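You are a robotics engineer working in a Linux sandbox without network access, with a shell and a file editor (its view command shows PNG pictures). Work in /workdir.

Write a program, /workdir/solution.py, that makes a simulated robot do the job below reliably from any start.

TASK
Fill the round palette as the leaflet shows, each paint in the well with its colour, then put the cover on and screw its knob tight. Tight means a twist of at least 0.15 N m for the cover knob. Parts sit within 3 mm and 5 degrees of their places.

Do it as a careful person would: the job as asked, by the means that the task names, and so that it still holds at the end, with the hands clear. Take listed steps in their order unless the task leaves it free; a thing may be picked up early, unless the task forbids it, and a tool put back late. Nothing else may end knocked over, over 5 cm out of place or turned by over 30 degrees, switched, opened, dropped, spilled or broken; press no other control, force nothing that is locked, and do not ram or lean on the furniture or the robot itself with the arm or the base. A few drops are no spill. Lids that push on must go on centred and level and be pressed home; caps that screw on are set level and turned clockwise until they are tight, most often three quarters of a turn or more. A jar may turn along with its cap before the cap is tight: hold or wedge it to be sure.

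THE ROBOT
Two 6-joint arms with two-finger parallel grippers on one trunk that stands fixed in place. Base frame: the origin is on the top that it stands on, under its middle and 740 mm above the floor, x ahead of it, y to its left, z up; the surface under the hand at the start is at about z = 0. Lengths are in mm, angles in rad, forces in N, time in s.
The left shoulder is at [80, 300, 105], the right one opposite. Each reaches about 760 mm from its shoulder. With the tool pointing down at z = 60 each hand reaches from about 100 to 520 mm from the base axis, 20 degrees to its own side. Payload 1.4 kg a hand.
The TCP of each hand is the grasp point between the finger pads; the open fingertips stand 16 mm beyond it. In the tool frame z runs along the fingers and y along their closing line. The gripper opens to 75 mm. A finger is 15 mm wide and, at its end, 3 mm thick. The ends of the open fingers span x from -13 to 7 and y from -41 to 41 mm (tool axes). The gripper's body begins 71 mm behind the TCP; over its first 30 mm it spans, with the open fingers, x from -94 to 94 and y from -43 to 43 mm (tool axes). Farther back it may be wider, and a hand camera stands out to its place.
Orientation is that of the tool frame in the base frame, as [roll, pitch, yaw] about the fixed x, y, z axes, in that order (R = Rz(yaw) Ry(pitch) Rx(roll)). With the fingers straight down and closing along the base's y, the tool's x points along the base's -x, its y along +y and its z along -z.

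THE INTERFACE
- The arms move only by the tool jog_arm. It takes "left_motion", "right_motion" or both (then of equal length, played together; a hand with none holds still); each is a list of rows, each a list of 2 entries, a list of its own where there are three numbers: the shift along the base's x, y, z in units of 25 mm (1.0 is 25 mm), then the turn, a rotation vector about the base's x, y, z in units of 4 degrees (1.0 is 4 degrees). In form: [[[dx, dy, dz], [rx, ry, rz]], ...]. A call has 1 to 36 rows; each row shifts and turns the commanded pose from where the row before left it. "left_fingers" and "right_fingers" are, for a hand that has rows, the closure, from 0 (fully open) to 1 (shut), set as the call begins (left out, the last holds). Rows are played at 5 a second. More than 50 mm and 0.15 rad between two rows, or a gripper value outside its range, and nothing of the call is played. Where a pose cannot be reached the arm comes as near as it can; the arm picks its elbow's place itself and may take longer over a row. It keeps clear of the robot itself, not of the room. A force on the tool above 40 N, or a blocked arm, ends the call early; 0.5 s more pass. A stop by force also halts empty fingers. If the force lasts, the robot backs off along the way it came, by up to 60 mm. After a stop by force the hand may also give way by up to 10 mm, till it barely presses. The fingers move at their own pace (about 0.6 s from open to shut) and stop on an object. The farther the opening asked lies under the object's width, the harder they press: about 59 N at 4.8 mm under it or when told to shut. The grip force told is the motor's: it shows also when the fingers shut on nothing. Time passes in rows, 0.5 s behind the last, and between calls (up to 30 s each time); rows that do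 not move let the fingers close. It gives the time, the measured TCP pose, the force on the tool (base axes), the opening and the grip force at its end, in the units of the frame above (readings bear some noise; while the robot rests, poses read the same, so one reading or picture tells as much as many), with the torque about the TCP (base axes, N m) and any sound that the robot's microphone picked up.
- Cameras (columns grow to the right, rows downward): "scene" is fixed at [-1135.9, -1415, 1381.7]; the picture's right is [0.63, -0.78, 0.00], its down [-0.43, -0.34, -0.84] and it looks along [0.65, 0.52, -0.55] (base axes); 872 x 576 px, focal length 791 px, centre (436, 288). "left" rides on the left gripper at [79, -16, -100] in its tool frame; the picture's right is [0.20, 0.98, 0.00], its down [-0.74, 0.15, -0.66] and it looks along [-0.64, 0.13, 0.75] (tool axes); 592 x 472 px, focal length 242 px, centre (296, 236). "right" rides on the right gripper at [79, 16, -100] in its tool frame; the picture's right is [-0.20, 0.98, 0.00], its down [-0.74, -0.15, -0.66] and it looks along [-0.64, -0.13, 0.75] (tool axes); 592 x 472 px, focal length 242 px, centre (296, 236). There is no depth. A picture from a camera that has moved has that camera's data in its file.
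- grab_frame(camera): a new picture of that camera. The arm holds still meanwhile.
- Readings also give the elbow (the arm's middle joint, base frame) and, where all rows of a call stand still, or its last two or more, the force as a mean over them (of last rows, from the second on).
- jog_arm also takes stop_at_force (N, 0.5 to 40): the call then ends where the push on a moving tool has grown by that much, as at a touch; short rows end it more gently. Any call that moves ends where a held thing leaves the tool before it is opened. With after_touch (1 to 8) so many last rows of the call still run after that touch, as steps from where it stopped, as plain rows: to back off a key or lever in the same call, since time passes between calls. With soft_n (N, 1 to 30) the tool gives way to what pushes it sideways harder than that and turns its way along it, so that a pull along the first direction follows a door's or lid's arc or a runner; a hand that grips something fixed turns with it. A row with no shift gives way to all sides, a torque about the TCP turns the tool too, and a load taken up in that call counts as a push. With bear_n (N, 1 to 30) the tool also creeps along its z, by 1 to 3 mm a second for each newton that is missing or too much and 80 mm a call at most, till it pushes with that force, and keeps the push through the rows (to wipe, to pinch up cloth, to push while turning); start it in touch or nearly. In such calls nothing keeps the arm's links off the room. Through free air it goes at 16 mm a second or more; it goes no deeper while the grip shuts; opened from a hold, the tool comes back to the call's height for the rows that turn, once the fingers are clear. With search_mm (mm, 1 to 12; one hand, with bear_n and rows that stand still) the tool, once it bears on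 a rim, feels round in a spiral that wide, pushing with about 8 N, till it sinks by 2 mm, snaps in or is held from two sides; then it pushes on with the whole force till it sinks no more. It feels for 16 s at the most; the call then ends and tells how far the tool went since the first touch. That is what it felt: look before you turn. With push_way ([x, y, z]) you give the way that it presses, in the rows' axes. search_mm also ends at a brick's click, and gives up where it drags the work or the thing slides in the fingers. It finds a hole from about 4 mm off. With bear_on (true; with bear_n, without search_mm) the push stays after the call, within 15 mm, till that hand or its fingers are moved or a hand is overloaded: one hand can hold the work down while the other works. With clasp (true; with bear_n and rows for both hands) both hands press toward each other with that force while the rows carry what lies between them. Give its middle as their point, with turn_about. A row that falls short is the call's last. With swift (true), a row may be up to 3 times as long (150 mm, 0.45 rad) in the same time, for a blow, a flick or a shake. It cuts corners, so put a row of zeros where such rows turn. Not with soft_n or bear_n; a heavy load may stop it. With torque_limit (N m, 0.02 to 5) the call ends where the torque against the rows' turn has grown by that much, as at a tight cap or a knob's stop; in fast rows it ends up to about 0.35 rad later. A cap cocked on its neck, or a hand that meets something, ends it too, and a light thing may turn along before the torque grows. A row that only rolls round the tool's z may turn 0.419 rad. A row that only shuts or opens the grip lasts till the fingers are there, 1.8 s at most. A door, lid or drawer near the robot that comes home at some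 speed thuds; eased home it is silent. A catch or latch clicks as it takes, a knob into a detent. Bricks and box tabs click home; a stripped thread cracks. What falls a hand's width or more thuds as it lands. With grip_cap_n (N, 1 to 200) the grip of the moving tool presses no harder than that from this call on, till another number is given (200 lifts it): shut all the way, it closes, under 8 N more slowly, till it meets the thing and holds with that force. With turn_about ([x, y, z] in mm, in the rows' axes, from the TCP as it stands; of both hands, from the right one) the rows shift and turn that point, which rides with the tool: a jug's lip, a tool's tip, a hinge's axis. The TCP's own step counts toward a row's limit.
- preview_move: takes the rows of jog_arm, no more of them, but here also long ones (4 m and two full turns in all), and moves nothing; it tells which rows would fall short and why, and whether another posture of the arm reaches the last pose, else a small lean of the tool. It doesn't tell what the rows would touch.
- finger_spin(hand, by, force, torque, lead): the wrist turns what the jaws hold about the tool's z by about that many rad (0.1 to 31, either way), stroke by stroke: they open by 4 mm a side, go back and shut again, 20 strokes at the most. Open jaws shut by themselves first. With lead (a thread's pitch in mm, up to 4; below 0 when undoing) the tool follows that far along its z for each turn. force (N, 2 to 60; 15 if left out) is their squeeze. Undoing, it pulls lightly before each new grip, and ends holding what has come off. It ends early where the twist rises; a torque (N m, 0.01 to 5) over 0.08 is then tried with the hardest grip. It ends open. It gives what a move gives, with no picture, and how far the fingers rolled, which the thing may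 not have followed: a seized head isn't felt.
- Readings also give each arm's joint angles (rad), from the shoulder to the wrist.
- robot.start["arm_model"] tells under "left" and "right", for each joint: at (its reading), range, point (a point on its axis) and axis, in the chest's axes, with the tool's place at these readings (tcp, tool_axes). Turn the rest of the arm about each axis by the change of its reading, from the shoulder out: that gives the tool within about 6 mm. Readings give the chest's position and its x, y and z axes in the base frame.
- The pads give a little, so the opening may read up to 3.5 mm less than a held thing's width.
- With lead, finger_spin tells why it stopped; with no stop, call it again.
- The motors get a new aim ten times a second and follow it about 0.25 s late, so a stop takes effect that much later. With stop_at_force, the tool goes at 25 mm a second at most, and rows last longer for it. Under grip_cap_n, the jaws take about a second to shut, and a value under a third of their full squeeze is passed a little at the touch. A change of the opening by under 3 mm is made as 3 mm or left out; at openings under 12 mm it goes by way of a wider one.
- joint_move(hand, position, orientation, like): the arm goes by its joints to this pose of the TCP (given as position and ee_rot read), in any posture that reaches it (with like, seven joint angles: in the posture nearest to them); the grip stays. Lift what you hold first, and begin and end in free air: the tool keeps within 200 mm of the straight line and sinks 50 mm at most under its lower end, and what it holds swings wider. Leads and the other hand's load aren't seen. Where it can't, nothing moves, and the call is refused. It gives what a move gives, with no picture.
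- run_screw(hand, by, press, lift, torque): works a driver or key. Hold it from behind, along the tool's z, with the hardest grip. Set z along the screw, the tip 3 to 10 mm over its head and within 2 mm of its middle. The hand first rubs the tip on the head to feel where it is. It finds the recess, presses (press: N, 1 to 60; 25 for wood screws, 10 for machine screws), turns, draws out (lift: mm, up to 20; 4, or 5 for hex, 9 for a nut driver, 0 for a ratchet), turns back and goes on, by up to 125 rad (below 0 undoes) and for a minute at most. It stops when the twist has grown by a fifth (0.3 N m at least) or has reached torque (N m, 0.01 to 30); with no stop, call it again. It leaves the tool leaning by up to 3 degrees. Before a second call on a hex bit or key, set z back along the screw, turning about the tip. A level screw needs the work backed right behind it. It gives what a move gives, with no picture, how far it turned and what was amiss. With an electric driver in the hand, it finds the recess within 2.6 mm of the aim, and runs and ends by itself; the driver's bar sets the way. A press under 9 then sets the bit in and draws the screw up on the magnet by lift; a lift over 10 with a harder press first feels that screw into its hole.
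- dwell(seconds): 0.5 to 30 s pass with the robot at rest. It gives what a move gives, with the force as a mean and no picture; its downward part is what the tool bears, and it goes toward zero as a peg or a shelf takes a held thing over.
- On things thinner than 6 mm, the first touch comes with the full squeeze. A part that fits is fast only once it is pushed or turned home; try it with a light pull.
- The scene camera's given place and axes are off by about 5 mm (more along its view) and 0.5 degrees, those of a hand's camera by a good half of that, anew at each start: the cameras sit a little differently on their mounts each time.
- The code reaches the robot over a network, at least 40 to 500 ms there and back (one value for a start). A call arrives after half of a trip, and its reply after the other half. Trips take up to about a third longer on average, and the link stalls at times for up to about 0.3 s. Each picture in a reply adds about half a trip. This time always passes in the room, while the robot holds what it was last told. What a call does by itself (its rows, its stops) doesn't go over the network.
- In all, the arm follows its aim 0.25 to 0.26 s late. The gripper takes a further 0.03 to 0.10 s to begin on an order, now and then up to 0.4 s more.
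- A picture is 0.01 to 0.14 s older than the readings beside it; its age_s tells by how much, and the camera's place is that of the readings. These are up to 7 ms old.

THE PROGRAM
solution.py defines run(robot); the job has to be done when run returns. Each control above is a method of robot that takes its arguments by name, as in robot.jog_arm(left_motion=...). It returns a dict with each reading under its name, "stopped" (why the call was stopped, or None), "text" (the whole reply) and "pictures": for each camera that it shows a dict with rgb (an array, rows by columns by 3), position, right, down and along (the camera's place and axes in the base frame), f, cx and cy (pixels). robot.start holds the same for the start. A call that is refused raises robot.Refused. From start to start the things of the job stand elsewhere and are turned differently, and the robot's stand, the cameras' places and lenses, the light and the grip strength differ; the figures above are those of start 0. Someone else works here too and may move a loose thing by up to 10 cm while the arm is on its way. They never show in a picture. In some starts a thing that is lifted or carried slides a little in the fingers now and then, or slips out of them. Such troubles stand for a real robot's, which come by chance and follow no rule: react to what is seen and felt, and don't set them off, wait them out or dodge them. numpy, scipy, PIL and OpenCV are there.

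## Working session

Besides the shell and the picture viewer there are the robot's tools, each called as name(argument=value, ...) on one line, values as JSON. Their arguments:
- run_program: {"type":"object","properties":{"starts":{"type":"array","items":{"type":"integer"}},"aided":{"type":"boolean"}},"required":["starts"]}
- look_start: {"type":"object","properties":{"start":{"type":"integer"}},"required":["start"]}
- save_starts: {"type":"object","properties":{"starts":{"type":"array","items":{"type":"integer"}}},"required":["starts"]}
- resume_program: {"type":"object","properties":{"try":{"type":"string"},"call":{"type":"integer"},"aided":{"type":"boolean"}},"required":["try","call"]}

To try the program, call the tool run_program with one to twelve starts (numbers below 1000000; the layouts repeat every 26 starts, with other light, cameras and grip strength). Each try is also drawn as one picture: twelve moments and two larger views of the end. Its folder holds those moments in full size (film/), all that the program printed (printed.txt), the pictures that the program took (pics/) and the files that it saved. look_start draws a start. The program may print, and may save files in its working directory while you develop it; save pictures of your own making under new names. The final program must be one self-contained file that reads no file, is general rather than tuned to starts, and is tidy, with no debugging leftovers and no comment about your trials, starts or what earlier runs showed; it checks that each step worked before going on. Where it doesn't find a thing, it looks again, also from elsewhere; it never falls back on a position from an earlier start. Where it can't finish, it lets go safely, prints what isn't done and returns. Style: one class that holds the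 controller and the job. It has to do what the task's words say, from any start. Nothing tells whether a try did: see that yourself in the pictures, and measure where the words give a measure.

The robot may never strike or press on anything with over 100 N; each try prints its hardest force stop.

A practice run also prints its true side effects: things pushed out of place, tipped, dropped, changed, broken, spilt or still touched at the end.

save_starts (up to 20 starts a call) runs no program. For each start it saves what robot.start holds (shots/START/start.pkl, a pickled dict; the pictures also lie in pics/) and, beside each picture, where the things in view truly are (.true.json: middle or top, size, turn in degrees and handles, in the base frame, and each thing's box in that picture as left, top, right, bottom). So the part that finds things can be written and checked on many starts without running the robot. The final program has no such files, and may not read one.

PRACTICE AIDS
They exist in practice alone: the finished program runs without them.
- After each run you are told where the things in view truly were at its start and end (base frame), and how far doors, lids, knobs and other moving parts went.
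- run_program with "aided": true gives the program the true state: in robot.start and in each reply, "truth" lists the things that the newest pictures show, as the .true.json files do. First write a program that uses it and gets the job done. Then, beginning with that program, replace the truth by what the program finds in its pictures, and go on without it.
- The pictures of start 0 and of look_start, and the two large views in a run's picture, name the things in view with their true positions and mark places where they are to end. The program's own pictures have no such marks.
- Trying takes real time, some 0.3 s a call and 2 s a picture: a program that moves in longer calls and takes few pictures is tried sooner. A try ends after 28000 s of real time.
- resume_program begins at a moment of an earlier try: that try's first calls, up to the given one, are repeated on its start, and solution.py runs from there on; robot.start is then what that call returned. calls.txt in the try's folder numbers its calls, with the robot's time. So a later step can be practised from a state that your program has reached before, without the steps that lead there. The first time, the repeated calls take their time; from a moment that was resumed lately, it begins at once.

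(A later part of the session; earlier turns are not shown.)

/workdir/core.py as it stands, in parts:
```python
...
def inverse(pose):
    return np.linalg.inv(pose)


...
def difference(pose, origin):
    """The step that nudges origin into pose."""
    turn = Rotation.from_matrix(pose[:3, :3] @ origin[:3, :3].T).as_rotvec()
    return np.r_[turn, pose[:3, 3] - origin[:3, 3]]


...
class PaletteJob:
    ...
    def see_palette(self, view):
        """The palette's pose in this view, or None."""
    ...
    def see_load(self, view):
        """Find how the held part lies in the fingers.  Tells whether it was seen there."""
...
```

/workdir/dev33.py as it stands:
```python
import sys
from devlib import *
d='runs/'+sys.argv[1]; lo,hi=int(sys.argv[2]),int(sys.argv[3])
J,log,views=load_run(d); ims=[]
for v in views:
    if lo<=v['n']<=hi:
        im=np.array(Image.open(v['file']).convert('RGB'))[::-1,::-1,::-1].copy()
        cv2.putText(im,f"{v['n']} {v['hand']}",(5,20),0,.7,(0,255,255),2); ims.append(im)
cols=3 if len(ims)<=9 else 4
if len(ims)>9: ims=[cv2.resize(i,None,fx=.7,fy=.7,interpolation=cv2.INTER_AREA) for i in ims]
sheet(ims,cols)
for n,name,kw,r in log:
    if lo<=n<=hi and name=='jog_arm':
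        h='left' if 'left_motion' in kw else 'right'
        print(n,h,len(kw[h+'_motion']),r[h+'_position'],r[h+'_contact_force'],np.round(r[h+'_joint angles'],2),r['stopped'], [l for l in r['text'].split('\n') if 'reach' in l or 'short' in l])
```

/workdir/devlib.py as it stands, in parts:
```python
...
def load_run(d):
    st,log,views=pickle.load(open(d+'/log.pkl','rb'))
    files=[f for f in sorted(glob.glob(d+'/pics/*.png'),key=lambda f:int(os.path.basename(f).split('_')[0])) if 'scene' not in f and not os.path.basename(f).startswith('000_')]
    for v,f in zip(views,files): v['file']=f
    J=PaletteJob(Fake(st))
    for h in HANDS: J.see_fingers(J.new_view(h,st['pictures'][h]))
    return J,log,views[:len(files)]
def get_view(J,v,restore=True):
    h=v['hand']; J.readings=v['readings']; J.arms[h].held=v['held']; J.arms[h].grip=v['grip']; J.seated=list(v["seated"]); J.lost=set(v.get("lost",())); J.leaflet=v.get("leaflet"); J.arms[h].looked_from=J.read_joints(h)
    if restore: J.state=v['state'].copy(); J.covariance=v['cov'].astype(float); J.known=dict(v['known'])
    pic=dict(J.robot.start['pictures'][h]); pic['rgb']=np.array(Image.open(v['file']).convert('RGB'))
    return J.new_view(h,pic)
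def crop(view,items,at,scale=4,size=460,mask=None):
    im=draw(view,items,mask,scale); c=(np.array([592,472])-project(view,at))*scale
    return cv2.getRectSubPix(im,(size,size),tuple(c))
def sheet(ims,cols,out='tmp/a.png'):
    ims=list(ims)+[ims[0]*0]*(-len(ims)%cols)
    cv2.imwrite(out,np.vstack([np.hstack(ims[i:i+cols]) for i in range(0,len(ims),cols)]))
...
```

run_program(starts=[52,53,54,55,56,57,58,59,60,61,62,63], aided=true)

```text
start 52: the program ran to its end; ended at 1138 s after 470 calls; force stops 0; side effects: none; picture: runs/036_start52/film.png
truly, at the start (base frame, mm): round palette middle [337.0, -202.0, 35.0], turned -99.0 degrees; blue paint pan middle [170.0, -81.0, 10.0], turned -1.0 degrees; red paint pan middle [376.0, -13.0, 10.0], turned -1.0 degrees; green paint pan middle [473.0, -15.0, 10.0], turned 12.0 degrees; yellow paint pan middle [216.0, 21.0, 10.0], turned 1.0 degrees; purple paint pan middle [289.0, -14.0, 10.0], turned -13.0 degrees; orange paint pan middle [470.0, 85.0, 10.0], turned -5.0 degrees; teal paint pan middle [245.0, 189.0, 10.0], turned -12.0 degrees; pink paint pan middle [353.0, 81.0, 10.0], turned -27.0 degrees; grey paint pot middle [210.0, -369.0, 10.0], turned -91.0 degrees; black paint pot middle [210.0, -429.0, 10.0], turned -61.0 degrees; brown paint pot middle [223.0, -505.0, 10.0], turned -103.0 degrees; palette cover middle [408.0, -466.0, 18.0], turned -92.0 degrees; cover knob middle [462.0, 195.0, 9.0], turned -96.0 degrees; palette leaflet middle [644.0, -154.0, 133.0], turned -92.0 degrees; saucer middle [57.0, -535.0, 14.0], turned -90.0 degrees
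truly, at the end (base frame, mm): round palette middle [337.0, -202.0, 35.0], turned -99.0 degrees; blue paint pan middle [293.0, -143.0, 22.0], turned 126.0 degrees; red paint pan middle [326.0, -275.0, 22.0], turned -99.0 degrees; green paint pan middle [396.0, -159.0, 22.0], turned 36.0 degrees; yellow paint pan middle [410.0, -214.0, 22.0], turned -9.0 degrees; purple paint pan middle [264.0, -191.0, 22.0], turned 171.0 degrees; orange paint pan middle [381.0, -262.0, 22.0], turned -54.0 degrees; teal paint pan middle [348.0, -129.0, 22.0], turned 81.0 degrees; pink paint pan middle [277.0, -245.0, 22.0], turned -144.0 degrees; grey paint pot middle [348.0, -228.0, 22.0], turned -113.0 degrees; black paint pot middle [354.0, -180.0, 22.0], turned 39.0 degrees; brown paint pot middle [309.0, -198.0, 22.0], turned -66.0 degrees; palette cover middle [337.0, -203.0, 39.0], turned -50.0 degrees; cover knob middle [337.0, -202.0, 66.0], turned 157.0 degrees; saucer middle [57.0, -535.0, 14.0], turned -90.0 degrees; unfinished study middle [82.0, -680.0, 33.0], turned -90.0 degrees
The palette is filled, its cover is on and the knob is tight.

start 53: the program ran to its end; ended at 1050 s after 476 calls; force stops 0; side effects: none; picture: runs/036_start53/film.png
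truly, at the start (base frame, mm): round palette middle [316.0, -147.0, 35.0], turned -95.0 degrees; blue paint pan middle [129.0, -43.0, 10.0], turned -32.0 degrees; red paint pan middle [313.0, 29.0, 10.0], turned 7.0 degrees; green paint pan middle [435.0, 30.0, 10.0], turned 4.0 degrees; yellow paint pan middle [127.0, 96.0, 10.0], turned 44.0 degrees; purple paint pan middle [209.0, 126.0, 10.0], turned 6.0 degrees; orange paint pan middle [412.0, 131.0, 10.0], turned -3.0 degrees; teal paint pan middle [228.0, 239.0, 10.0], turned -9.0 degrees; pink paint pan middle [328.0, 157.0, 10.0], turned 3.0 degrees; black paint pot middle [200.0, -339.0, 10.0], turned -98.0 degrees; brown paint pot middle [185.0, -411.0, 10.0], turned -94.0 degrees; palette cover middle [352.0, -462.0, 18.0], turned -91.0 degrees; cover knob middle [396.0, 213.0, 9.0], turned -99.0 degrees; palette leaflet middle [594.0, -156.0, 133.0], turned -91.0 degrees; saucer middle [7.0, -485.0, 14.0], turned -90.0 degrees
truly, at the end (base frame, mm): round palette middle [316.0, -147.0, 35.0], turned -95.0 degrees; blue paint pan middle [269.0, -90.0, 22.0], turned 129.0 degrees; red paint pan middle [309.0, -220.0, 22.0], turned -95.0 degrees; green paint pan middle [374.0, -100.0, 22.0], turned 40.0 degrees; yellow paint pan middle [390.0, -154.0, 22.0], turned -5.0 degrees; purple paint pan middle [243.0, -140.0, 22.0], turned 175.0 degrees; orange paint pan middle [363.0, -204.0, 22.0], turned -51.0 degrees; teal paint pan middle [323.0, -73.0, 22.0], turned 84.0 degrees; pink paint pan middle [260.0, -193.0, 22.0], turned -140.0 degrees; grey paint pot middle [329.0, -172.0, 22.0], turned -151.0 degrees; black paint pot middle [332.0, -124.0, 22.0], turned 3.0 degrees; brown paint pot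 middle [289.0, -144.0, 22.0], turned -52.0 degrees; palette cover middle [317.0, -147.0, 39.0], turned -33.0 degrees; cover knob middle [316.0, -147.0, 66.0], turned 162.0 degrees; saucer middle [7.0, -485.0, 14.0], turned -90.0 degrees; unfinished study middle [32.0, -630.0, 33.0], turned -90.0 degrees
The palette is filled, its cover is on and the knob is tight.

start 54: the program ran to its end; ended at 901 s after 449 calls; force stops 0; side effects: none; picture: runs/036_start54/film.png
truly, at the start (base frame, mm): round palette middle [353.0, -192.0, 35.0], turned -92.0 degrees; blue paint pan middle [210.0, -14.0, 10.0], turned -18.0 degrees; red paint pan middle [376.0, -18.0, 10.0], turned -6.0 degrees; green paint pan middle [446.0, -22.0, 10.0], turned -4.0 degrees; yellow paint pan middle [221.0, 81.0, 10.0], turned -9.0 degrees; purple paint pan middle [293.0, 47.0, 10.0], turned -4.0 degrees; orange paint pan middle [475.0, 72.0, 10.0], turned -21.0 degrees; teal paint pan middle [317.0, 182.0, 10.0], turned 12.0 degrees; pink paint pan middle [404.0, 162.0, 10.0], turned -4.0 degrees; grey paint pot middle [239.0, -361.0, 10.0], turned -81.0 degrees; black paint pot middle [176.0, -288.0, 10.0], turned -113.0 degrees; brown paint pot middle [131.0, -413.0, 10.0], turned -84.0 degrees; palette cover middle [400.0, -471.0, 18.0], turned -92.0 degrees; cover knob middle [539.0, 117.0, 9.0], turned -87.0 degrees; palette leaflet middle [644.0, -207.0, 133.0], turned -90.0 degrees; saucer middle [57.0, -535.0, 14.0], turned -90.0 degrees
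truly, at the end (base frame, mm): round palette middle [353.0, -192.0, 35.0], turned -92.0 degrees; blue paint pan middle [303.0, -138.0, 22.0], turned 133.0 degrees; red paint pan middle [351.0, -266.0, 22.0], turned -92.0 degrees; green paint pan middle [408.0, -141.0, 22.0], turned 43.0 degrees; yellow paint pan middle [427.0, -195.0, 22.0], turned -2.0 degrees; purple paint pan middle [280.0, -189.0, 22.0], turned 178.0 degrees; orange paint pan middle [403.0, -246.0, 22.0], turned -47.0 degrees; teal paint pan middle [355.0, -118.0, 22.0], turned 88.0 degrees; pink paint pan middle [300.0, -242.0, 22.0], turned -137.0 degrees; grey paint pot middle [367.0, -216.0, 22.0], turned -125.0 degrees; black paint pot middle [369.0, -168.0, 22.0], turned -25.0 degrees; brown paint pot middle [325.0, -191.0, 22.0], turned -114.0 degrees; palette cover middle [354.0, -192.0, 39.0], turned -46.0 degrees; cover knob middle [353.0, -192.0, 66.0], turned -72.0 degrees; saucer middle [57.0, -535.0, 14.0], turned -90.0 degrees; palette leaflet middle [644.0, -207.0, 133.0], turned -90.0 degrees
The palette is filled, its cover is on and the knob is tight.

start 55: the program ran to its end; ended at 971 s after 469 calls; force stops 0; side effects: none; picture: runs/036_start55/film.png
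truly, at the start (base frame, mm): round palette middle [322.0, -160.0, 35.0], turned -86.0 degrees; blue paint pan middle [255.0, 26.0, 10.0], turned -24.0 degrees; red paint pan middle [346.0, 19.0, 10.0], turned 2.0 degrees; green paint pan middle [448.0, 20.0, 10.0], turned 3.0 degrees; yellow paint pan middle [155.0, 132.0, 10.0], turned -10.0 degrees; purple paint pan middle [322.0, 117.0, 10.0], turned 1.0 degrees; orange paint pan middle [430.0, 109.0, 10.0], turned 2.0 degrees; pink paint pan middle [362.0, 237.0, 10.0], turned 11.0 degrees; grey paint pot middle [117.0, -196.0, 10.0], turned -119.0 degrees; black paint pot middle [199.0, -339.0, 10.0], turned -116.0 degrees; brown paint pot middle [154.0, -391.0, 10.0], turned -109.0 degrees; palette cover middle [361.0, -461.0, 18.0], turned -90.0 degrees; cover knob middle [504.0, 187.0, 9.0], turned -119.0 degrees; palette leaflet middle [594.0, -165.0, 133.0], turned -89.0 degrees; saucer middle [7.0, -485.0, 14.0], turned -90.0 degrees
truly, at the end (base frame, mm): round palette middle [322.0, -160.0, 35.0], turned -86.0 degrees; blue paint pan middle [267.0, -111.0, 22.0], turned 139.0 degrees; red paint pan middle [326.0, -233.0, 22.0], turned -86.0 degrees; green paint pan middle [372.0, -105.0, 22.0], turned 49.0 degrees; yellow paint pan middle [396.0, -156.0, 22.0], turned 4.0 degrees; purple paint pan middle [248.0, -165.0, 22.0], turned -176.0 degrees; orange paint pan middle [377.0, -210.0, 22.0], turned -41.0 degrees; teal paint pan middle [317.0, -86.0, 22.0], turned 94.0 degrees; pink paint pan middle [273.0, -215.0, 22.0], turned -131.0 degrees; grey paint pot middle [338.0, -183.0, 22.0], turned -175.0 degrees; black paint pot middle [335.0, -135.0, 22.0], turned -7.0 degrees; brown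 paint pot middle [294.0, -162.0, 22.0], turned -30.0 degrees; palette cover middle [321.0, -160.0, 39.0], turned -33.0 degrees; cover knob middle [322.0, -160.0, 66.0], turned -156.0 degrees; saucer middle [7.0, -485.0, 14.0], turned -90.0 degrees; palette leaflet middle [594.0, -165.0, 133.0], turned -89.0 degrees
The palette is filled, its cover is on and the knob is tight.

start 56: the program ran to its end; ended at 956 s after 452 calls; force stops 0; side effects: none; picture: runs/036_start56/film.png
truly, at the start (base frame, mm): round palette middle [396.0, -194.0, 35.0], turned -86.0 degrees; blue paint pan middle [297.0, -15.0, 10.0], turned -12.0 degrees; red paint pan middle [399.0, -16.0, 10.0], turned 4.0 degrees; green paint pan middle [473.0, -15.0, 10.0], turned 12.0 degrees; yellow paint pan middle [208.0, 82.0, 10.0], turned -16.0 degrees; purple paint pan middle [385.0, 77.0, 10.0], turned 6.0 degrees; orange paint pan middle [513.0, 83.0, 10.0], turned -37.0 degrees; teal paint pan middle [308.0, 106.0, 10.0], turned -20.0 degrees; pink paint pan middle [333.0, 204.0, 10.0], turned 13.0 degrees; grey paint pot middle [200.0, -250.0, 10.0], turned -65.0 degrees; black paint pot middle [144.0, -399.0, 10.0], turned -69.0 degrees; brown paint pot middle [215.0, -507.0, 10.0], turned -58.0 degrees; palette cover middle [407.0, -466.0, 18.0], turned -88.0 degrees; cover knob middle [444.0, 202.0, 9.0], turned -89.0 degrees; palette leaflet middle [641.0, -209.0, 133.0], turned -91.0 degrees; saucer middle [57.0, -535.0, 14.0], turned -90.0 degrees
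truly, at the end (base frame, mm): round palette middle [396.0, -194.0, 35.0], turned -86.0 degrees; blue paint pan middle [340.0, -145.0, 22.0], turned 139.0 degrees; red paint pan middle [401.0, -268.0, 22.0], turned -85.0 degrees; green paint pan middle [444.0, -139.0, 22.0], turned 49.0 degrees; yellow paint pan middle [470.0, -190.0, 22.0], turned 4.0 degrees; purple paint pan middle [321.0, -199.0, 22.0], turned -176.0 degrees; orange paint pan middle [451.0, -243.0, 22.0], turned -41.0 degrees; teal paint pan middle [390.0, -121.0, 22.0], turned 94.0 degrees; pink paint pan middle [347.0, -250.0, 22.0], turned -131.0 degrees; grey paint pot middle [411.0, -217.0, 22.0], turned -107.0 degrees; black paint pot middle [408.0, -169.0, 22.0], turned -36.0 degrees; brown paint pot middle [368.0, -196.0, 22.0], turned -7.0 degrees; palette cover middle [396.0, -195.0, 39.0], turned -41.0 degrees; cover knob middle [396.0, -194.0, 66.0], turned 163.0 degrees; saucer middle [57.0, -535.0, 14.0], turned -90.0 degrees; palette leaflet middle [641.0, -209.0, 133.0], turned -91.0 degrees
The palette is filled, its cover is on and the knob is tight.

start 57: the program ran to its end; ended at 1030 s after 563 calls; force stops 0; side effects: none; picture: runs/036_start57/film.png
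truly, at the start (base frame, mm): round palette middle [260.0, -113.0, 35.0], turned -87.0 degrees; blue paint pan middle [90.0, -15.0, 10.0], turned -18.0 degrees; red paint pan middle [164.0, 63.0, 10.0], turned -9.0 degrees; green paint pan middle [375.0, 77.0, 10.0], turned 25.0 degrees; yellow paint pan middle [233.0, 65.0, 10.0], turned 0.0 degrees; purple paint pan middle [232.0, 170.0, 10.0], turned -2.0 degrees; orange paint pan middle [340.0, 173.0, 10.0], turned -13.0 degrees; teal paint pan middle [173.0, 159.0, 10.0], turned 3.0 degrees; pink paint pan middle [188.0, 271.0, 10.0], turned -33.0 degrees; grey paint pot middle [61.0, -174.0, 10.0], turned -73.0 degrees; black paint pot middle [163.0, -313.0, 10.0], turned -99.0 degrees; brown paint pot middle [123.0, -372.0, 10.0], turned -114.0 degrees; palette cover middle [360.0, -401.0, 18.0], turned -72.0 degrees; cover knob middle [406.0, 295.0, 9.0], turned -72.0 degrees; palette leaflet middle [526.0, 9.0, 133.0], turned -89.0 degrees
truly, at the end (base frame, mm): round palette middle [260.0, -113.0, 35.0], turned -87.0 degrees; blue paint pan middle [205.0, -64.0, 22.0], turned 137.0 degrees; red paint pan middle [264.0, -186.0, 22.0], turned -87.0 degrees; green paint pan middle [309.0, -57.0, 22.0], turned 48.0 degrees; yellow paint pan middle [334.0, -109.0, 22.0], turned 3.0 degrees; purple paint pan middle [186.0, -117.0, 22.0], turned -178.0 degrees; orange paint pan middle [314.0, -163.0, 22.0], turned -42.0 degrees; teal paint pan middle [256.0, -39.0, 22.0], turned 93.0 degrees; pink paint pan middle [211.0, -168.0, 22.0], turned -132.0 degrees; grey paint pot middle [275.0, -136.0, 22.0], turned 170.0 degrees; black paint pot middle [273.0, -88.0, 22.0], turned -28.0 degrees; brown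 paint pot middle [231.0, -114.0, 22.0], turned -105.0 degrees; palette cover middle [260.0, -114.0, 39.0], turned -22.0 degrees; cover knob middle [260.0, -113.0, 66.0], turned 157.0 degrees; saucer middle [-43.0, -435.0, 14.0], turned -90.0 degrees; unfinished study middle [-18.0, -580.0, 33.0], turned -90.0 degrees
The palette is filled, its cover is on and the knob is tight.

start 58: the program ran to its end; ended at 920 s after 458 calls; force stops 0; side effects: none; picture: runs/036_start58/film.png
truly, at the start (base frame, mm): round palette middle [365.0, -207.0, 35.0], turned -90.0 degrees; blue paint pan middle [169.0, -78.0, 10.0], turned -17.0 degrees; red paint pan middle [302.0, -26.0, 10.0], turned 2.0 degrees; green paint pan middle [411.0, -36.0, 10.0], turned 49.0 degrees; yellow paint pan middle [214.0, 98.0, 10.0], turned 42.0 degrees; purple paint pan middle [343.0, 75.0, 10.0], turned -2.0 degrees; orange paint pan middle [506.0, 79.0, 10.0], turned 7.0 degrees; teal paint pan middle [266.0, 205.0, 10.0], turned -11.0 degrees; pink paint pan middle [415.0, 146.0, 10.0], turned 2.0 degrees; grey paint pot middle [226.0, -364.0, 10.0], turned -64.0 degrees; black paint pot middle [168.0, -408.0, 10.0], turned -85.0 degrees; brown paint pot middle [216.0, -465.0, 10.0], turned -55.0 degrees; palette cover middle [393.0, -468.0, 18.0], turned -89.0 degrees; cover knob middle [355.0, 213.0, 9.0], turned -62.0 degrees; palette leaflet middle [638.0, -200.0, 133.0], turned -90.0 degrees; saucer middle [57.0, -535.0, 14.0], turned -90.0 degrees
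truly, at the end (base frame, mm): round palette middle [365.0, -207.0, 35.0], turned -90.0 degrees; blue paint pan middle [313.0, -154.0, 22.0], turned 135.0 degrees; red paint pan middle [365.0, -280.0, 22.0], turned -90.0 degrees; green paint pan middle [417.0, -155.0, 22.0], turned 45.0 degrees; yellow paint pan middle [439.0, -207.0, 22.0], turned 0.0 degrees; purple paint pan middle [291.0, -206.0, 22.0], turned 180.0 degrees; orange paint pan middle [417.0, -259.0, 22.0], turned -45.0 degrees; teal paint pan middle [365.0, -132.0, 22.0], turned 90.0 degrees; pink paint pan middle [313.0, -258.0, 22.0], turned -135.0 degrees; grey paint pot middle [379.0, -231.0, 22.0], turned -108.0 degrees; black paint pot middle [379.0, -183.0, 22.0], turned 36.0 degrees; brown paint pot middle [337.0, -207.0, 22.0], turned -7.0 degrees; palette cover middle [365.0, -207.0, 39.0], turned -41.0 degrees; cover knob middle [365.0, -207.0, 66.0], turned -169.0 degrees; saucer middle [57.0, -535.0, 14.0], turned -90.0 degrees; palette leaflet middle [638.0, -200.0, 133.0], turned -90.0 degrees
The palette is filled, its cover is on and the knob is tight.

start 59: the program ran to its end; ended at 881 s after 440 calls; force stops 0; side effects: none; picture: runs/036_start59/film.png
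truly, at the start (base frame, mm): round palette middle [401.0, -211.0, 35.0], turned -91.0 degrees; blue paint pan middle [224.0, -87.0, 10.0], turned -30.0 degrees; red paint pan middle [386.0, -40.0, 10.0], turned -2.0 degrees; green paint pan middle [503.0, -18.0, 10.0], turned 23.0 degrees; yellow paint pan middle [199.0, 65.0, 10.0], turned -10.0 degrees; purple paint pan middle [309.0, 43.0, 10.0], turned 4.0 degrees; orange paint pan middle [482.0, 87.0, 10.0], turned -13.0 degrees; teal paint pan middle [264.0, 142.0, 10.0], turned -2.0 degrees; pink paint pan middle [401.0, 161.0, 10.0], turned -20.0 degrees; grey paint pot middle [234.0, -310.0, 10.0], turned -77.0 degrees; black paint pot middle [162.0, -325.0, 10.0], turned -79.0 degrees; brown paint pot middle [228.0, -381.0, 10.0], turned -101.0 degrees; palette cover middle [412.0, -496.0, 18.0], turned -94.0 degrees; cover knob middle [568.0, 64.0, 9.0], turned -61.0 degrees; palette leaflet middle [648.0, -254.0, 133.0], turned -90.0 degrees; saucer middle [57.0, -535.0, 14.0], turned -90.0 degrees
truly, at the end (base frame, mm): round palette middle [401.0, -211.0, 35.0], turned -91.0 degrees; blue paint pan middle [350.0, -158.0, 22.0], turned 134.0 degrees; red paint pan middle [400.0, -285.0, 22.0], turned -91.0 degrees; green paint pan middle [454.0, -159.0, 22.0], turned 44.0 degrees; yellow paint pan middle [476.0, -213.0, 22.0], turned -1.0 degrees; purple paint pan middle [328.0, -209.0, 22.0], turned 180.0 degrees; orange paint pan middle [452.0, -264.0, 22.0], turned -46.0 degrees; teal paint pan middle [402.0, -137.0, 22.0], turned 89.0 degrees; pink paint pan middle [348.0, -262.0, 22.0], turned -136.0 degrees; grey paint pot middle [416.0, -235.0, 22.0], turned -122.0 degrees; black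 paint pot middle [416.0, -187.0, 22.0], turned 27.0 degrees; brown paint pot middle [373.0, -211.0, 22.0], turned -82.0 degrees; palette cover middle [401.0, -211.0, 39.0], turned -51.0 degrees; cover knob middle [401.0, -211.0, 66.0], turned -156.0 degrees; saucer middle [57.0, -535.0, 14.0], turned -90.0 degrees; palette leaflet middle [648.0, -254.0, 133.0], turned -90.0 degrees
The palette is filled, its cover is on and the knob is tight.

start 60: the program ran to its end; ended at 238 s after 110 calls; force stops 0; side effects: none; picture: runs/036_start60/film.png
truly, at the start (base frame, mm): round palette middle [246.0, -48.0, 35.0], turned -95.0 degrees; blue paint pan middle [68.0, 110.0, 10.0], turned -23.0 degrees; red paint pan middle [260.0, 127.0, 10.0], turned -3.0 degrees; green paint pan middle [323.0, 135.0, 10.0], turned 12.0 degrees; yellow paint pan middle [129.0, 218.0, 10.0], turned 15.0 degrees; purple paint pan middle [252.0, 217.0, 10.0], turned 6.0 degrees; orange paint pan middle [398.0, 219.0, 10.0], turned 11.0 degrees; teal paint pan middle [171.0, 339.0, 10.0], turned 7.0 degrees; pink paint pan middle [242.0, 312.0, 10.0], turned -11.0 degrees; grey paint pot middle [76.0, -100.0, 10.0], turned -112.0 degrees; black paint pot middle [55.0, -153.0, 10.0], turned -61.0 degrees; brown paint pot middle [-33.0, -248.0, 10.0], turned -84.0 degrees; palette cover middle [256.0, -314.0, 18.0], turned -89.0 degrees; cover knob middle [332.0, 304.0, 9.0], turned -92.0 degrees; palette leaflet middle [488.0, -50.0, 133.0], turned -90.0 degrees
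truly, at the end (base frame, mm): round palette middle [246.0, -48.0, 35.0], turned -95.0 degrees; blue paint pan middle [68.0, 110.0, 10.0], turned -23.0 degrees; red paint pan middle [260.0, 127.0, 10.0], turned -3.0 degrees; green paint pan middle [323.0, 135.0, 10.0], turned 12.0 degrees; yellow paint pan middle [129.0, 218.0, 10.0], turned 15.0 degrees; purple paint pan middle [252.0, 217.0, 10.0], turned 6.0 degrees; orange paint pan middle [398.0, 219.0, 10.0], turned 11.0 degrees; teal paint pan middle [171.0, 339.0, 10.0], turned 7.0 degrees; pink paint pan middle [242.0, 312.0, 10.0], turned -11.0 degrees; grey paint pot middle [76.0, -100.0, 10.0], turned -112.0 degrees; black paint pot middle [262.0, -23.0, 27.0], turned -58.0 degrees; brown paint pot middle [-33.0, -248.0, 10.0], turned -84.0 degrees; palette cover middle [256.0, -314.0, 18.0], turned -89.0 degrees; cover knob middle [332.0, 304.0, 9.0], turned -92.0 degrees; palette leaflet middle [488.0, -50.0, 133.0], turned -90.0 degrees; saucer middle [-93.0, -385.0, 14.0], turned -90.0 degrees
Trouble with the black pot: it does not sit in its seat.
Trouble with the black pot: there is no way to take it and bring it to its seat.
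Trouble with the black pot: there is no way to take it and bring it to its seat.
Trouble with the black pot: there is no way to take it and bring it to its seat.
Trouble with the black pot: there is no way to take it and bring it to its seat.
Trouble with the black pot: there is no way to take it and bring it to its seat.
Trouble with the black pot: there is no way to take it and bring it to its seat.
Trouble with the black pot: there is no way to take it and bring it to its seat.
Not done: the black pot, the grey pot, the brown pot, the pink pan, the red pan, the orange pan, the yellow pan, the green pan, the teal pan, the blue pan, the purple pan, the cover, the knob (there is no way to take it and bring it to its seat).

start 61: the program ran to its end; ended at 945 s after 448 calls; force stops 0; side effects: none; picture: runs/036_start61/film.png
truly, at the start (base frame, mm): round palette middle [369.0, -203.0, 35.0], turned -95.0 degrees; blue paint pan middle [174.0, -76.0, 10.0], turned 12.0 degrees; red paint pan middle [397.0, -14.0, 10.0], turned 0.0 degrees; green paint pan middle [473.0, -15.0, 10.0], turned 12.0 degrees; yellow paint pan middle [309.0, 28.0, 10.0], turned 21.0 degrees; purple paint pan middle [385.0, 77.0, 10.0], turned 6.0 degrees; orange paint pan middle [457.0, 90.0, 10.0], turned -18.0 degrees; teal paint pan middle [197.0, 38.0, 10.0], turned -25.0 degrees; pink paint pan middle [344.0, 176.0, 10.0], turned -31.0 degrees; grey paint pot middle [149.0, -234.0, 10.0], turned -109.0 degrees; black paint pot middle [231.0, -398.0, 10.0], turned -52.0 degrees; brown paint pot middle [243.0, -515.0, 10.0], turned -121.0 degrees; palette cover middle [418.0, -467.0, 18.0], turned -93.0 degrees; cover knob middle [487.0, 188.0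, 9.0], turned -65.0 degrees; palette leaflet middle [650.0, -170.0, 133.0], turned -90.0 degrees; saucer middle [57.0, -535.0, 14.0], turned -90.0 degrees
truly, at the end (base frame, mm): round palette middle [369.0, -203.0, 35.0], turned -95.0 degrees; blue paint pan middle [321.0, -146.0, 22.0], turned 130.0 degrees; red paint pan middle [361.0, -276.0, 22.0], turned -95.0 degrees; green paint pan middle [426.0, -156.0, 22.0], turned 39.0 degrees; yellow paint pan middle [443.0, -210.0, 22.0], turned -5.0 degrees; purple paint pan middle [295.0, -195.0, 22.0], turned 175.0 degrees; orange paint pan middle [415.0, -261.0, 22.0], turned -50.0 degrees; teal paint pan middle [375.0, -129.0, 22.0], turned 85.0 degrees; pink paint pan middle [312.0, -250.0, 22.0], turned -141.0 degrees; grey paint pot middle [381.0, -229.0, 22.0], turned -176.0 degrees; black paint pot middle [385.0, -180.0, 22.0], turned 35.0 degrees; brown paint pot middle [340.0, -200.0, 22.0], turned -79.0 degrees; palette cover middle [368.0, -203.0, 39.0], turned -59.0 degrees; cover knob middle [369.0, -203.0, 66.0], turned -178.0 degrees; saucer middle [57.0, -535.0, 14.0], turned -90.0 degrees; palette leaflet middle [650.0, -170.0, 133.0], turned -90.0 degrees
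The palette is filled, its cover is on and the knob is tight.

start 62: the program ran to its end; ended at 835 s after 432 calls; force stops 0; side effects: none; picture: runs/036_start62/film.png
truly, at the start (base frame, mm): round palette middle [341.0, -213.0, 35.0], turned -93.0 degrees; red paint pan middle [321.0, -28.0, 10.0], turned 10.0 degrees; green paint pan middle [408.0, -42.0, 10.0], turned 0.0 degrees; yellow paint pan middle [277.0, 74.0, 10.0], turned 3.0 degrees; purple paint pan middle [402.0, 72.0, 10.0], turned 15.0 degrees; orange paint pan middle [464.0, -34.0, 10.0], turned 0.0 degrees; teal paint pan middle [292.0, 171.0, 10.0], turned -13.0 degrees; pink paint pan middle [401.0, 187.0, 10.0], turned 6.0 degrees; grey paint pot middle [195.0, -374.0, 10.0], turned -103.0 degrees; black paint pot middle [242.0, -396.0, 10.0], turned -97.0 degrees; brown paint pot middle [146.0, -460.0, 10.0], turned -92.0 degrees; palette cover middle [413.0, -486.0, 18.0], turned -89.0 degrees; cover knob middle [468.0, 140.0, 9.0], turned -69.0 degrees; palette leaflet middle [647.0, -170.0, 133.0], turned -90.0 degrees; saucer middle [57.0, -535.0, 14.0], turned -90.0 degrees
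truly, at the end (base frame, mm): round palette middle [341.0, -213.0, 35.0], turned -93.0 degrees; blue paint pan middle [292.0, -158.0, 22.0], turned 132.0 degrees; red paint pan middle [337.0, -286.0, 22.0], turned -93.0 degrees; green paint pan middle [397.0, -164.0, 22.0], turned 42.0 degrees; yellow paint pan middle [415.0, -218.0, 22.0], turned -3.0 degrees; purple paint pan middle [268.0, -208.0, 22.0], turned 177.0 degrees; orange paint pan middle [390.0, -268.0, 22.0], turned -48.0 degrees; teal paint pan middle [346.0, -139.0, 22.0], turned 86.0 degrees; pink paint pan middle [286.0, -261.0, 22.0], turned -138.0 degrees; grey paint pot middle [354.0, -237.0, 22.0], turned -107.0 degrees; black paint pot middle [357.0, -190.0, 22.0], turned -30.0 degrees; brown paint pot middle [313.0, -211.0, 22.0], turned -37.0 degrees; palette cover middle [342.0, -213.0, 39.0], turned -43.0 degrees; cover knob middle [341.0, -213.0, 66.0], turned -164.0 degrees; saucer middle [57.0, -535.0, 14.0], turned -90.0 degrees; palette leaflet middle [647.0, -170.0, 133.0], turned -90.0 degrees
The palette is filled, its cover is on and the knob is tight.

start 63: the program ran to its end; ended at 922 s after 484 calls; force stops 0; side effects: none; picture: runs/036_start63/film.png
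truly, at the start (base frame, mm): round palette middle [337.0, -202.0, 35.0], turned -100.0 degrees; blue paint pan middle [323.0, -14.0, 10.0], turned 0.0 degrees; red paint pan middle [380.0, -15.0, 10.0], turned 4.0 degrees; green paint pan middle [493.0, -16.0, 10.0], turned 9.0 degrees; yellow paint pan middle [207.0, 35.0, 10.0], turned 8.0 degrees; purple paint pan middle [372.0, 76.0, 10.0], turned 6.0 degrees; orange paint pan middle [458.0, 90.0, 10.0], turned 5.0 degrees; teal paint pan middle [209.0, 153.0, 10.0], turned -24.0 degrees; pink paint pan middle [345.0, 192.0, 10.0], turned 5.0 degrees; grey paint pot middle [226.0, -378.0, 10.0], turned -92.0 degrees; black paint pot middle [226.0, -430.0, 10.0], turned -117.0 degrees; brown paint pot middle [167.0, -434.0, 10.0], turned -107.0 degrees; palette cover middle [415.0, -507.0, 18.0], turned -90.0 degrees; cover knob middle [467.0, 221.0, 9.0], turned -121.0 degrees; unfinished study middle [82.0, -680.0, 33.0], turned -90.0 degrees; saucer middle [57.0, -535.0, 14.0], turned -90.0 degrees
truly, at the end (base frame, mm): round palette middle [355.0, -262.0, 35.0], turned -103.0 degrees; blue paint pan middle [315.0, -199.0, 22.0], turned 122.0 degrees; red paint pan middle [338.0, -333.0, 22.0], turned -103.0 degrees; green paint pan middle [418.0, -222.0, 22.0], turned 32.0 degrees; yellow paint pan middle [427.0, -279.0, 22.0], turned -13.0 degrees; purple paint pan middle [283.0, -245.0, 22.0], turned 167.0 degrees; orange paint pan middle [394.0, -325.0, 22.0], turned -58.0 degrees; teal paint pan middle [371.0, -190.0, 22.0], turned 77.0 degrees; pink paint pan middle [293.0, -301.0, 22.0], turned -148.0 degrees; grey paint pot middle [364.0, -289.0, 22.0], turned -135.0 degrees; black paint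 pot middle [375.0, -241.0, 22.0], turned -11.0 degrees; brown paint pot middle [328.0, -255.0, 22.0], turned -55.0 degrees; palette cover middle [354.0, -262.0, 39.0], turned -54.0 degrees; cover knob middle [355.0, -262.0, 66.0], turned 133.0 degrees; saucer middle [57.0, -535.0, 14.0], turned -90.0 degrees; palette leaflet middle [638.0, -200.0, 133.0], turned -90.0 degrees
Trouble with the orange pan: stopped in row 3 (right hand): the held thing left the tool; the commanded pose is now the measured one.
The palette is filled, its cover is on and the knob is tight.
```

```bash
cd /workdir && cut -c1-220 runs/036_start60/notes.txt | head -60; python3 dev33.py 036_start60 25 60 | cut -c1-200
```

```text
[0 t=0] survey ['palette', 'black', 'grey', 'brown', 'pink', 'red', 'yellow', 'green', 'teal', 'blue', 'purple', 'cover', 'knob']
[22 t=42] checkpoint black
[25 t=46] plan black right [ 0.   0.  25.5] yaw 60.0 lean 0.0 at [  46.35 -153.09    0.  ] yaw -4.9 lean 0.0 1.2s lw 21 room 20
[28 t=53] settle rot [-0.38  0.06  0.04] pos [-0.34  0.18  0.54]
[30 t=57] settle rot [-0.06 -0.12 -0.26] pos [-0.21 -0.22 -0.49]
[34 t=60] load black True rot [-0.06  0.18 -0.04] pos [ 0.01 -0.51 -0.01] q 0.77 w 25.5  ([56.0, -155.0, 36.0], -61.0, 0)
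[36 t=63] load black True rot [-0.02  0.01 -0.  ] pos [-0.09  0.01 -0.01] q 0.65 w 25.5  ([262.0, -22.0, 94.0], -62.0, 1)
[37 t=67] settle rot [-0.04  0.12  0.02] pos [ 0.59 -0.33 -1.43]
[38 t=67] !! load black True rot [-1.05  3.28  0.02] pos [-1.09 -0.09  4.16] q 0.92 w 25.5 SLID ([263.0, -27.0, 37.0], -62.0, 0)
[39 t=72] shaken to 8.8 z 15.7 [-0.2, 0.4, 3.9]
[42 t=74] !! seated black False q 0.39 ([262.0, -23.0, 27.0], -58.0, 34)
[42 t=74] !! stray black None q 0.60 ([262.0, -23.0, 27.0], -58.0, 34)
[44 t=79] !! seated black False q 0.23 ([262.0, -23.0, 27.0], -58.0, 34)
[44 t=79] !! stray black None q 0.62 ([262.0, -23.0, 27.0], -58.0, 34)
[44 t=79] !! recover black ([262.0, -23.0, 27.0], -58.0, 34)
[49 t=87] !! seated black False q 0.35 ([262.0, -23.0, 27.0], -58.0, 34)
[49 t=87] !! stray black None q 0.47 ([262.0, -23.0, 27.0], -58.0, 34)
[49 t=87] !! recovered None ([262.0, -23.0, 27.0], -58.0, 34)
[49 t=87] survey ['black']
[51 t=92] !! seated black False q 0.27 ([262.0, -23.0, 27.0], -58.0, 34)
[51 t=92] !! stray black None q 0.65 ([262.0, -23.0, 27.0], -58.0, 34)
[53 t=98] !! stray black None q 0.40 ([262.0, -23.0, 27.0], -58.0, 34)
[55 t=103] !! seated black False q 0.33 ([262.0, -23.0, 27.0], -58.0, 34)
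[55 t=103] !! stray black None q 0.78 ([262.0, -23.0, 27.0], -58.0, 34)
[57 t=108] !! seated black False q -1.00 ([262.0, -23.0, 27.0], -58.0, 34)
[57 t=108] !! stray black None q 0.45 ([262.0, -23.0, 27.0], -58.0, 34)
[59 t=113] !! stray black None q 0.30 ([262.0, -23.0, 27.0], -58.0, 34)
[61 t=118] !! stray black None q 0.73 ([262.0, -23.0, 27.0], -58.0, 34)
[63 t=127] !! seated black False q -1.00 ([262.0, -23.0, 27.0], -58.0, 34)
[63 t=127] !! stray black None q 0.22 ([262.0, -23.0, 27.0], -58.0, 34)
[65 t=133] !! seated black False q 0.77 ([262.0, -23.0, 27.0], -58.0, 34)
[65 t=133] !! stray black None q 0.45 ([262.0, -23.0, 27.0], -58.0, 34)
[67 t=138] !! seated black False q 0.85 ([262.0, -23.0, 27.0], -58.0, 34)
[67 t=138] !! stray black None q 0.68 ([262.0, -23.0, 27.0], -58.0, 34)
[69 t=148] !! stray black None q 0.47 ([262.0, -23.0, 27.0], -58.0, 34)
[72 t=156] !! seated black False q 0.94 ([262.0, -23.0, 27.0], -58.0, 34)
[72 t=156] !! stray black [266.1  -44.32  10.32] yaw -0.5 lean 33.1 q 1.00 ([262.0, -23.0, 27.0], -58.0, 34)
[72 t=156] !! recover black ([262.0, -23.0, 27.0], -58.0, 34)
[77 t=168] !! seated black False q 0.95 ([262.0, -23.0, 27.0], -58.0, 34)
[77 t=168] !! stray black [265.85 -42.67  10.53] yaw -0.2 lean 32.5 q 1.00 ([262.0, -23.0, 27.0], -58.0, 34)
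[77 t=168] !! recovered [265.85 -42.67  10.53] yaw -0.2 lean 32.5 ([262.0, -23.0, 27.0], -58.0, 34)
[77 t=168] !! recover black ([262.0, -23.0, 27.0], -58.0, 34)
[82 t=179] !! seated black False q 0.94 ([262.0, -23.0, 27.0], -58.0, 34)
[82 t=179] !! stray black [265.56 -41.97  10.76] yaw -1.2 lean 31.5 q 1.00 ([262.0, -23.0, 27.0], -58.0, 34)
[82 t=179] !! recovered [265.56 -41.97  10.76] yaw -1.2 lean 31.5 ([262.0, -23.0, 27.0], -58.0, 34)
[82 t=179] !! recover black ([262.0, -23.0, 27.0], -58.0, 34)
[87 t=190] !! seated black False q 0.94 ([262.0, -23.0, 27.0], -58.0, 34)
[87 t=190] !! stray black [265.79 -42.26  10.25] yaw -1.2 lean 32.4 q 1.00 ([262.0, -23.0, 27.0], -58.0, 34)
[87 t=190] !! recovered [265.79 -42.26  10.25] yaw -1.2 lean 32.4 ([262.0, -23.0, 27.0], -58.0, 34)
[87 t=190] !! recover black ([262.0, -23.0, 27.0], -58.0, 34)
[92 t=201] !! seated black False q 0.94 ([262.0, -23.0, 27.0], -58.0, 34)
[92 t=201] !! stray black [265.78 -42.48   9.47] yaw -1.1 lean 31.9 q 1.00 ([262.0, -23.0, 27.0], -58.0, 34)
[92 t=201] !! recovered [265.78 -42.48   9.47] yaw -1.1 lean 31.9 ([262.0, -23.0, 27.0], -58.0, 34)
[92 t=201] !! recover black ([262.0, -23.0, 27.0], -58.0, 34)
[97 t=212] !! seated black False q 0.95 ([262.0, -23.0, 27.0], -58.0, 34)
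[97 t=212] !! stray black [266.15 -43.05   9.04] yaw -0.5 lean 32.4 q 1.00 ([262.0, -23.0, 27.0], -58.0, 34)
[97 t=212] !! recovered [266.15 -43.05   9.04] yaw -0.5 lean 32.4 ([262.0, -23.0, 27.0], -58.0, 34)
[97 t=212] !! recover black ([262.0, -23.0, 27.0], -58.0, 34)
[102 t=222] !! seated black False q 0.94 ([262.0, -23.0, 27.0], -58.0, 34)
[102 t=222] !! stray black [265.87 -43.61   8.49] yaw 0.1 lean 32.4 q 1.00 ([262.0, -23.0, 27.0], -58.0, 34)
26 right 11 [43.0, -145.3, 67.8] [-1.1, -0.2, 1.4] [ 1.54 -0.32  0.    2.32  1.11  1.57  0.52] None []
28 right 11 [48.7, -141.7, 50.1] [-0.5, 0.5, 0.4] [ 1.5  -0.29  0.    2.37  1.03  1.56  0.49] None []
30 right 15 [48.8, -141.8, 28.7] [-0.1, 1.0, 1.0] [ 1.5  -0.26  0.    2.44  0.93  1.57  0.5 ] None []
32 right 3 [49.1, -142.0, 28.7] [-0.5, 0.9, 0.5] [ 1.5  -0.26  0.    2.44  0.93  1.57  0.49] None []
33 right 3 [49.5, -144.8, 54.7] [1.2, 0.2, -1.3] [ 1.5  -0.3   0.    2.36  1.06  1.57  0.49] None []
35 right 13 [259.9, -15.5, 111.5] [-1.4, -2.1, -0.9] [ 0.96  0.41  0.    1.37  1.3   1.57 -0.03] None []
37 right 15 [259.6, -18.1, 54.0] [0.7, 0.8, 0.1] [ 0.96  0.44  0.    1.56  1.1   1.57 -0.02] None []
39 right 18 [257.1, -19.1, 49.0] [-0.2, 0.4, 3.9] [ 0.97  0.37  0.    1.67  1.    1.59 -0.01] None []
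40 right 3 [257.1, -19.5, 47.1] [0.0, 0.4, 0.8] [ 0.97  0.37  0.    1.68  0.99  1.58 -0.01] None []
41 right 3 [256.4, -20.9, 70.4] [0.4, 0.3, -1.8] [ 0.97  0.37  0.    1.59  1.09  1.58 -0.01] None []
43 right 3 [256.2, -22.4, 93.7] [-0.1, -0.3, -2.0] [ 0.96  0.37  0.    1.5   1.2   1.58 -0.02] None []
46 right 3 [256.4, -21.8, 95.3] [0.5, -0.1, -0.7] [ 0.96  0.36  0.    1.5   1.2   1.58 -0.02] None []
47 right 2 [256.3, -22.5, 110.9] [-0.5, 0.0, -1.4] [ 0.96  0.36  0.    1.44  1.26  1.59 -0.02] None []
48 right 3 [256.5, -22.3, 110.9] [-0.7, -0.5, -1.0] [ 0.96  0.36  0.    1.44  1.26  1.58 -0.02] None []
50 right 6 [297.1, -179.5, 132.2] [2.9, 1.5, 1.8] [ 0.48  0.11  0.    1.68  1.32  1.58 -0.02] None []
52 right 7 [257.5, -384.4, 131.2] [2.9, -1.8, 1.6] [-0.39 -0.08  0.    1.87  1.32  1.58 -0.02] None []
54 right 8 [224.5, -135.1, 132.2] [-0.2, -1.4, -1.1] [ 0.64 -0.08  0.    1.87  1.32  1.57  0.85] None []
56 right 7 [177.4, -157.3, 133.8] [1.5, 0.0, 1.8] [ 0.65 -0.41  0.    2.12  1.4   1.57  1.72] None []
58 right 9 [253.1, -409.3, 180.0] [-0.8, 2.4, -2.1] [-0.65 -0.32  0.    1.88  1.3   1.59  0.86] None []
60 right 11 [363.7, -346.4, 177.1] [-4.0, 0.0, -2.6] [-0.15  0.04  0.    1.56  1.24  1.58 -0.02] None []
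```

View /workdir/tmp/a.png

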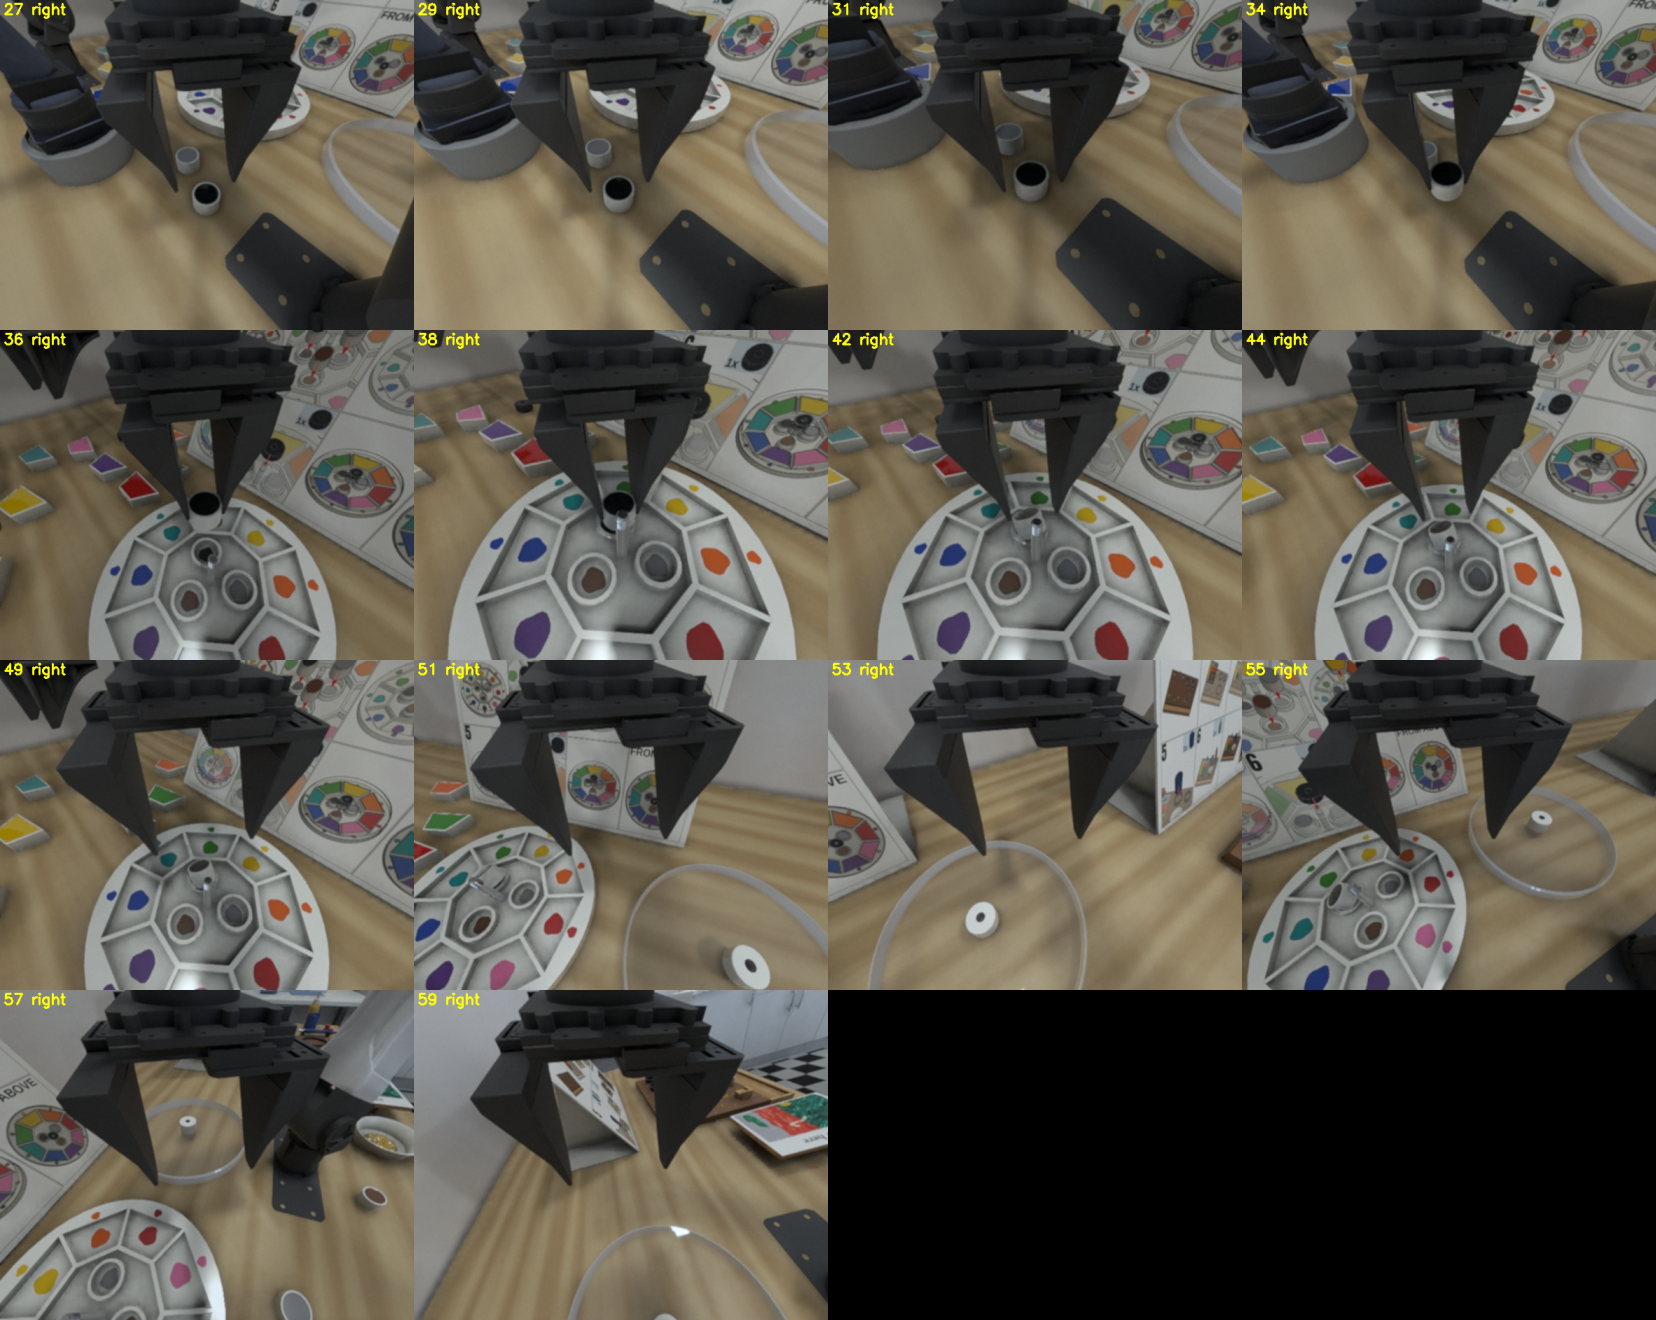

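```bash
cd /workdir && cat > dev59.py <<'E'
import sys
from devlib import *
d=sys.argv[1]; ns=[int(a) for a in sys.argv[2:]]
J,log,views=load_run('runs/'+d); ims=[]
fits=[]
of=J.fit
def spy(view,name,outline,pose,prior,clear,*a):
    f=of(view,name,outline,pose,prior,clear,*a); fits.append((f,clear,outline)); return f
for v in views:
    if v['n'] in ns:
        view=get_view(J,v); J.fit=of; J.see_palette(view); J.fit=spy; fits.clear(); arm=J.arms[view.hand]
        exp=view.tool@arm.grip; ok=J.see_load(view)
        ims.append(crop(view,[],exp[:3,3]+[0,0,10],6,460))
        ims.append(crop(view,[(fits[0][2],exp)],exp[:3,3]+[0,0,10],6,460,fits[0][1]))
        for f,clear,o in fits:
            if f: print(v['n'],'q %.2f n %d'%(f.quality,f.count),difference(inverse(view.tool)@f.pose,v['grip'])*[57,57,57,1,1,1]); ims.append(crop(view,[(o,f.pose)],exp[:3,3]+[0,0,10],6,460,clear))
        ims+=[ims[0]*0]*(-len(ims)%4)
sheet(ims,4)
E
python3 dev59.py 036_start60 34 36 38
```

```text
34 q 0.77 n 48 [-0.06  0.18 -0.04  0.01 -0.51 -0.01]
36 q 0.65 n 48 [-0.01  0.01 -0.   -0.09 -0.   -0.01]
38 q 0.57 n 23 [ 0.03 -0.03  0.   -0.43  0.21 -0.01]
```

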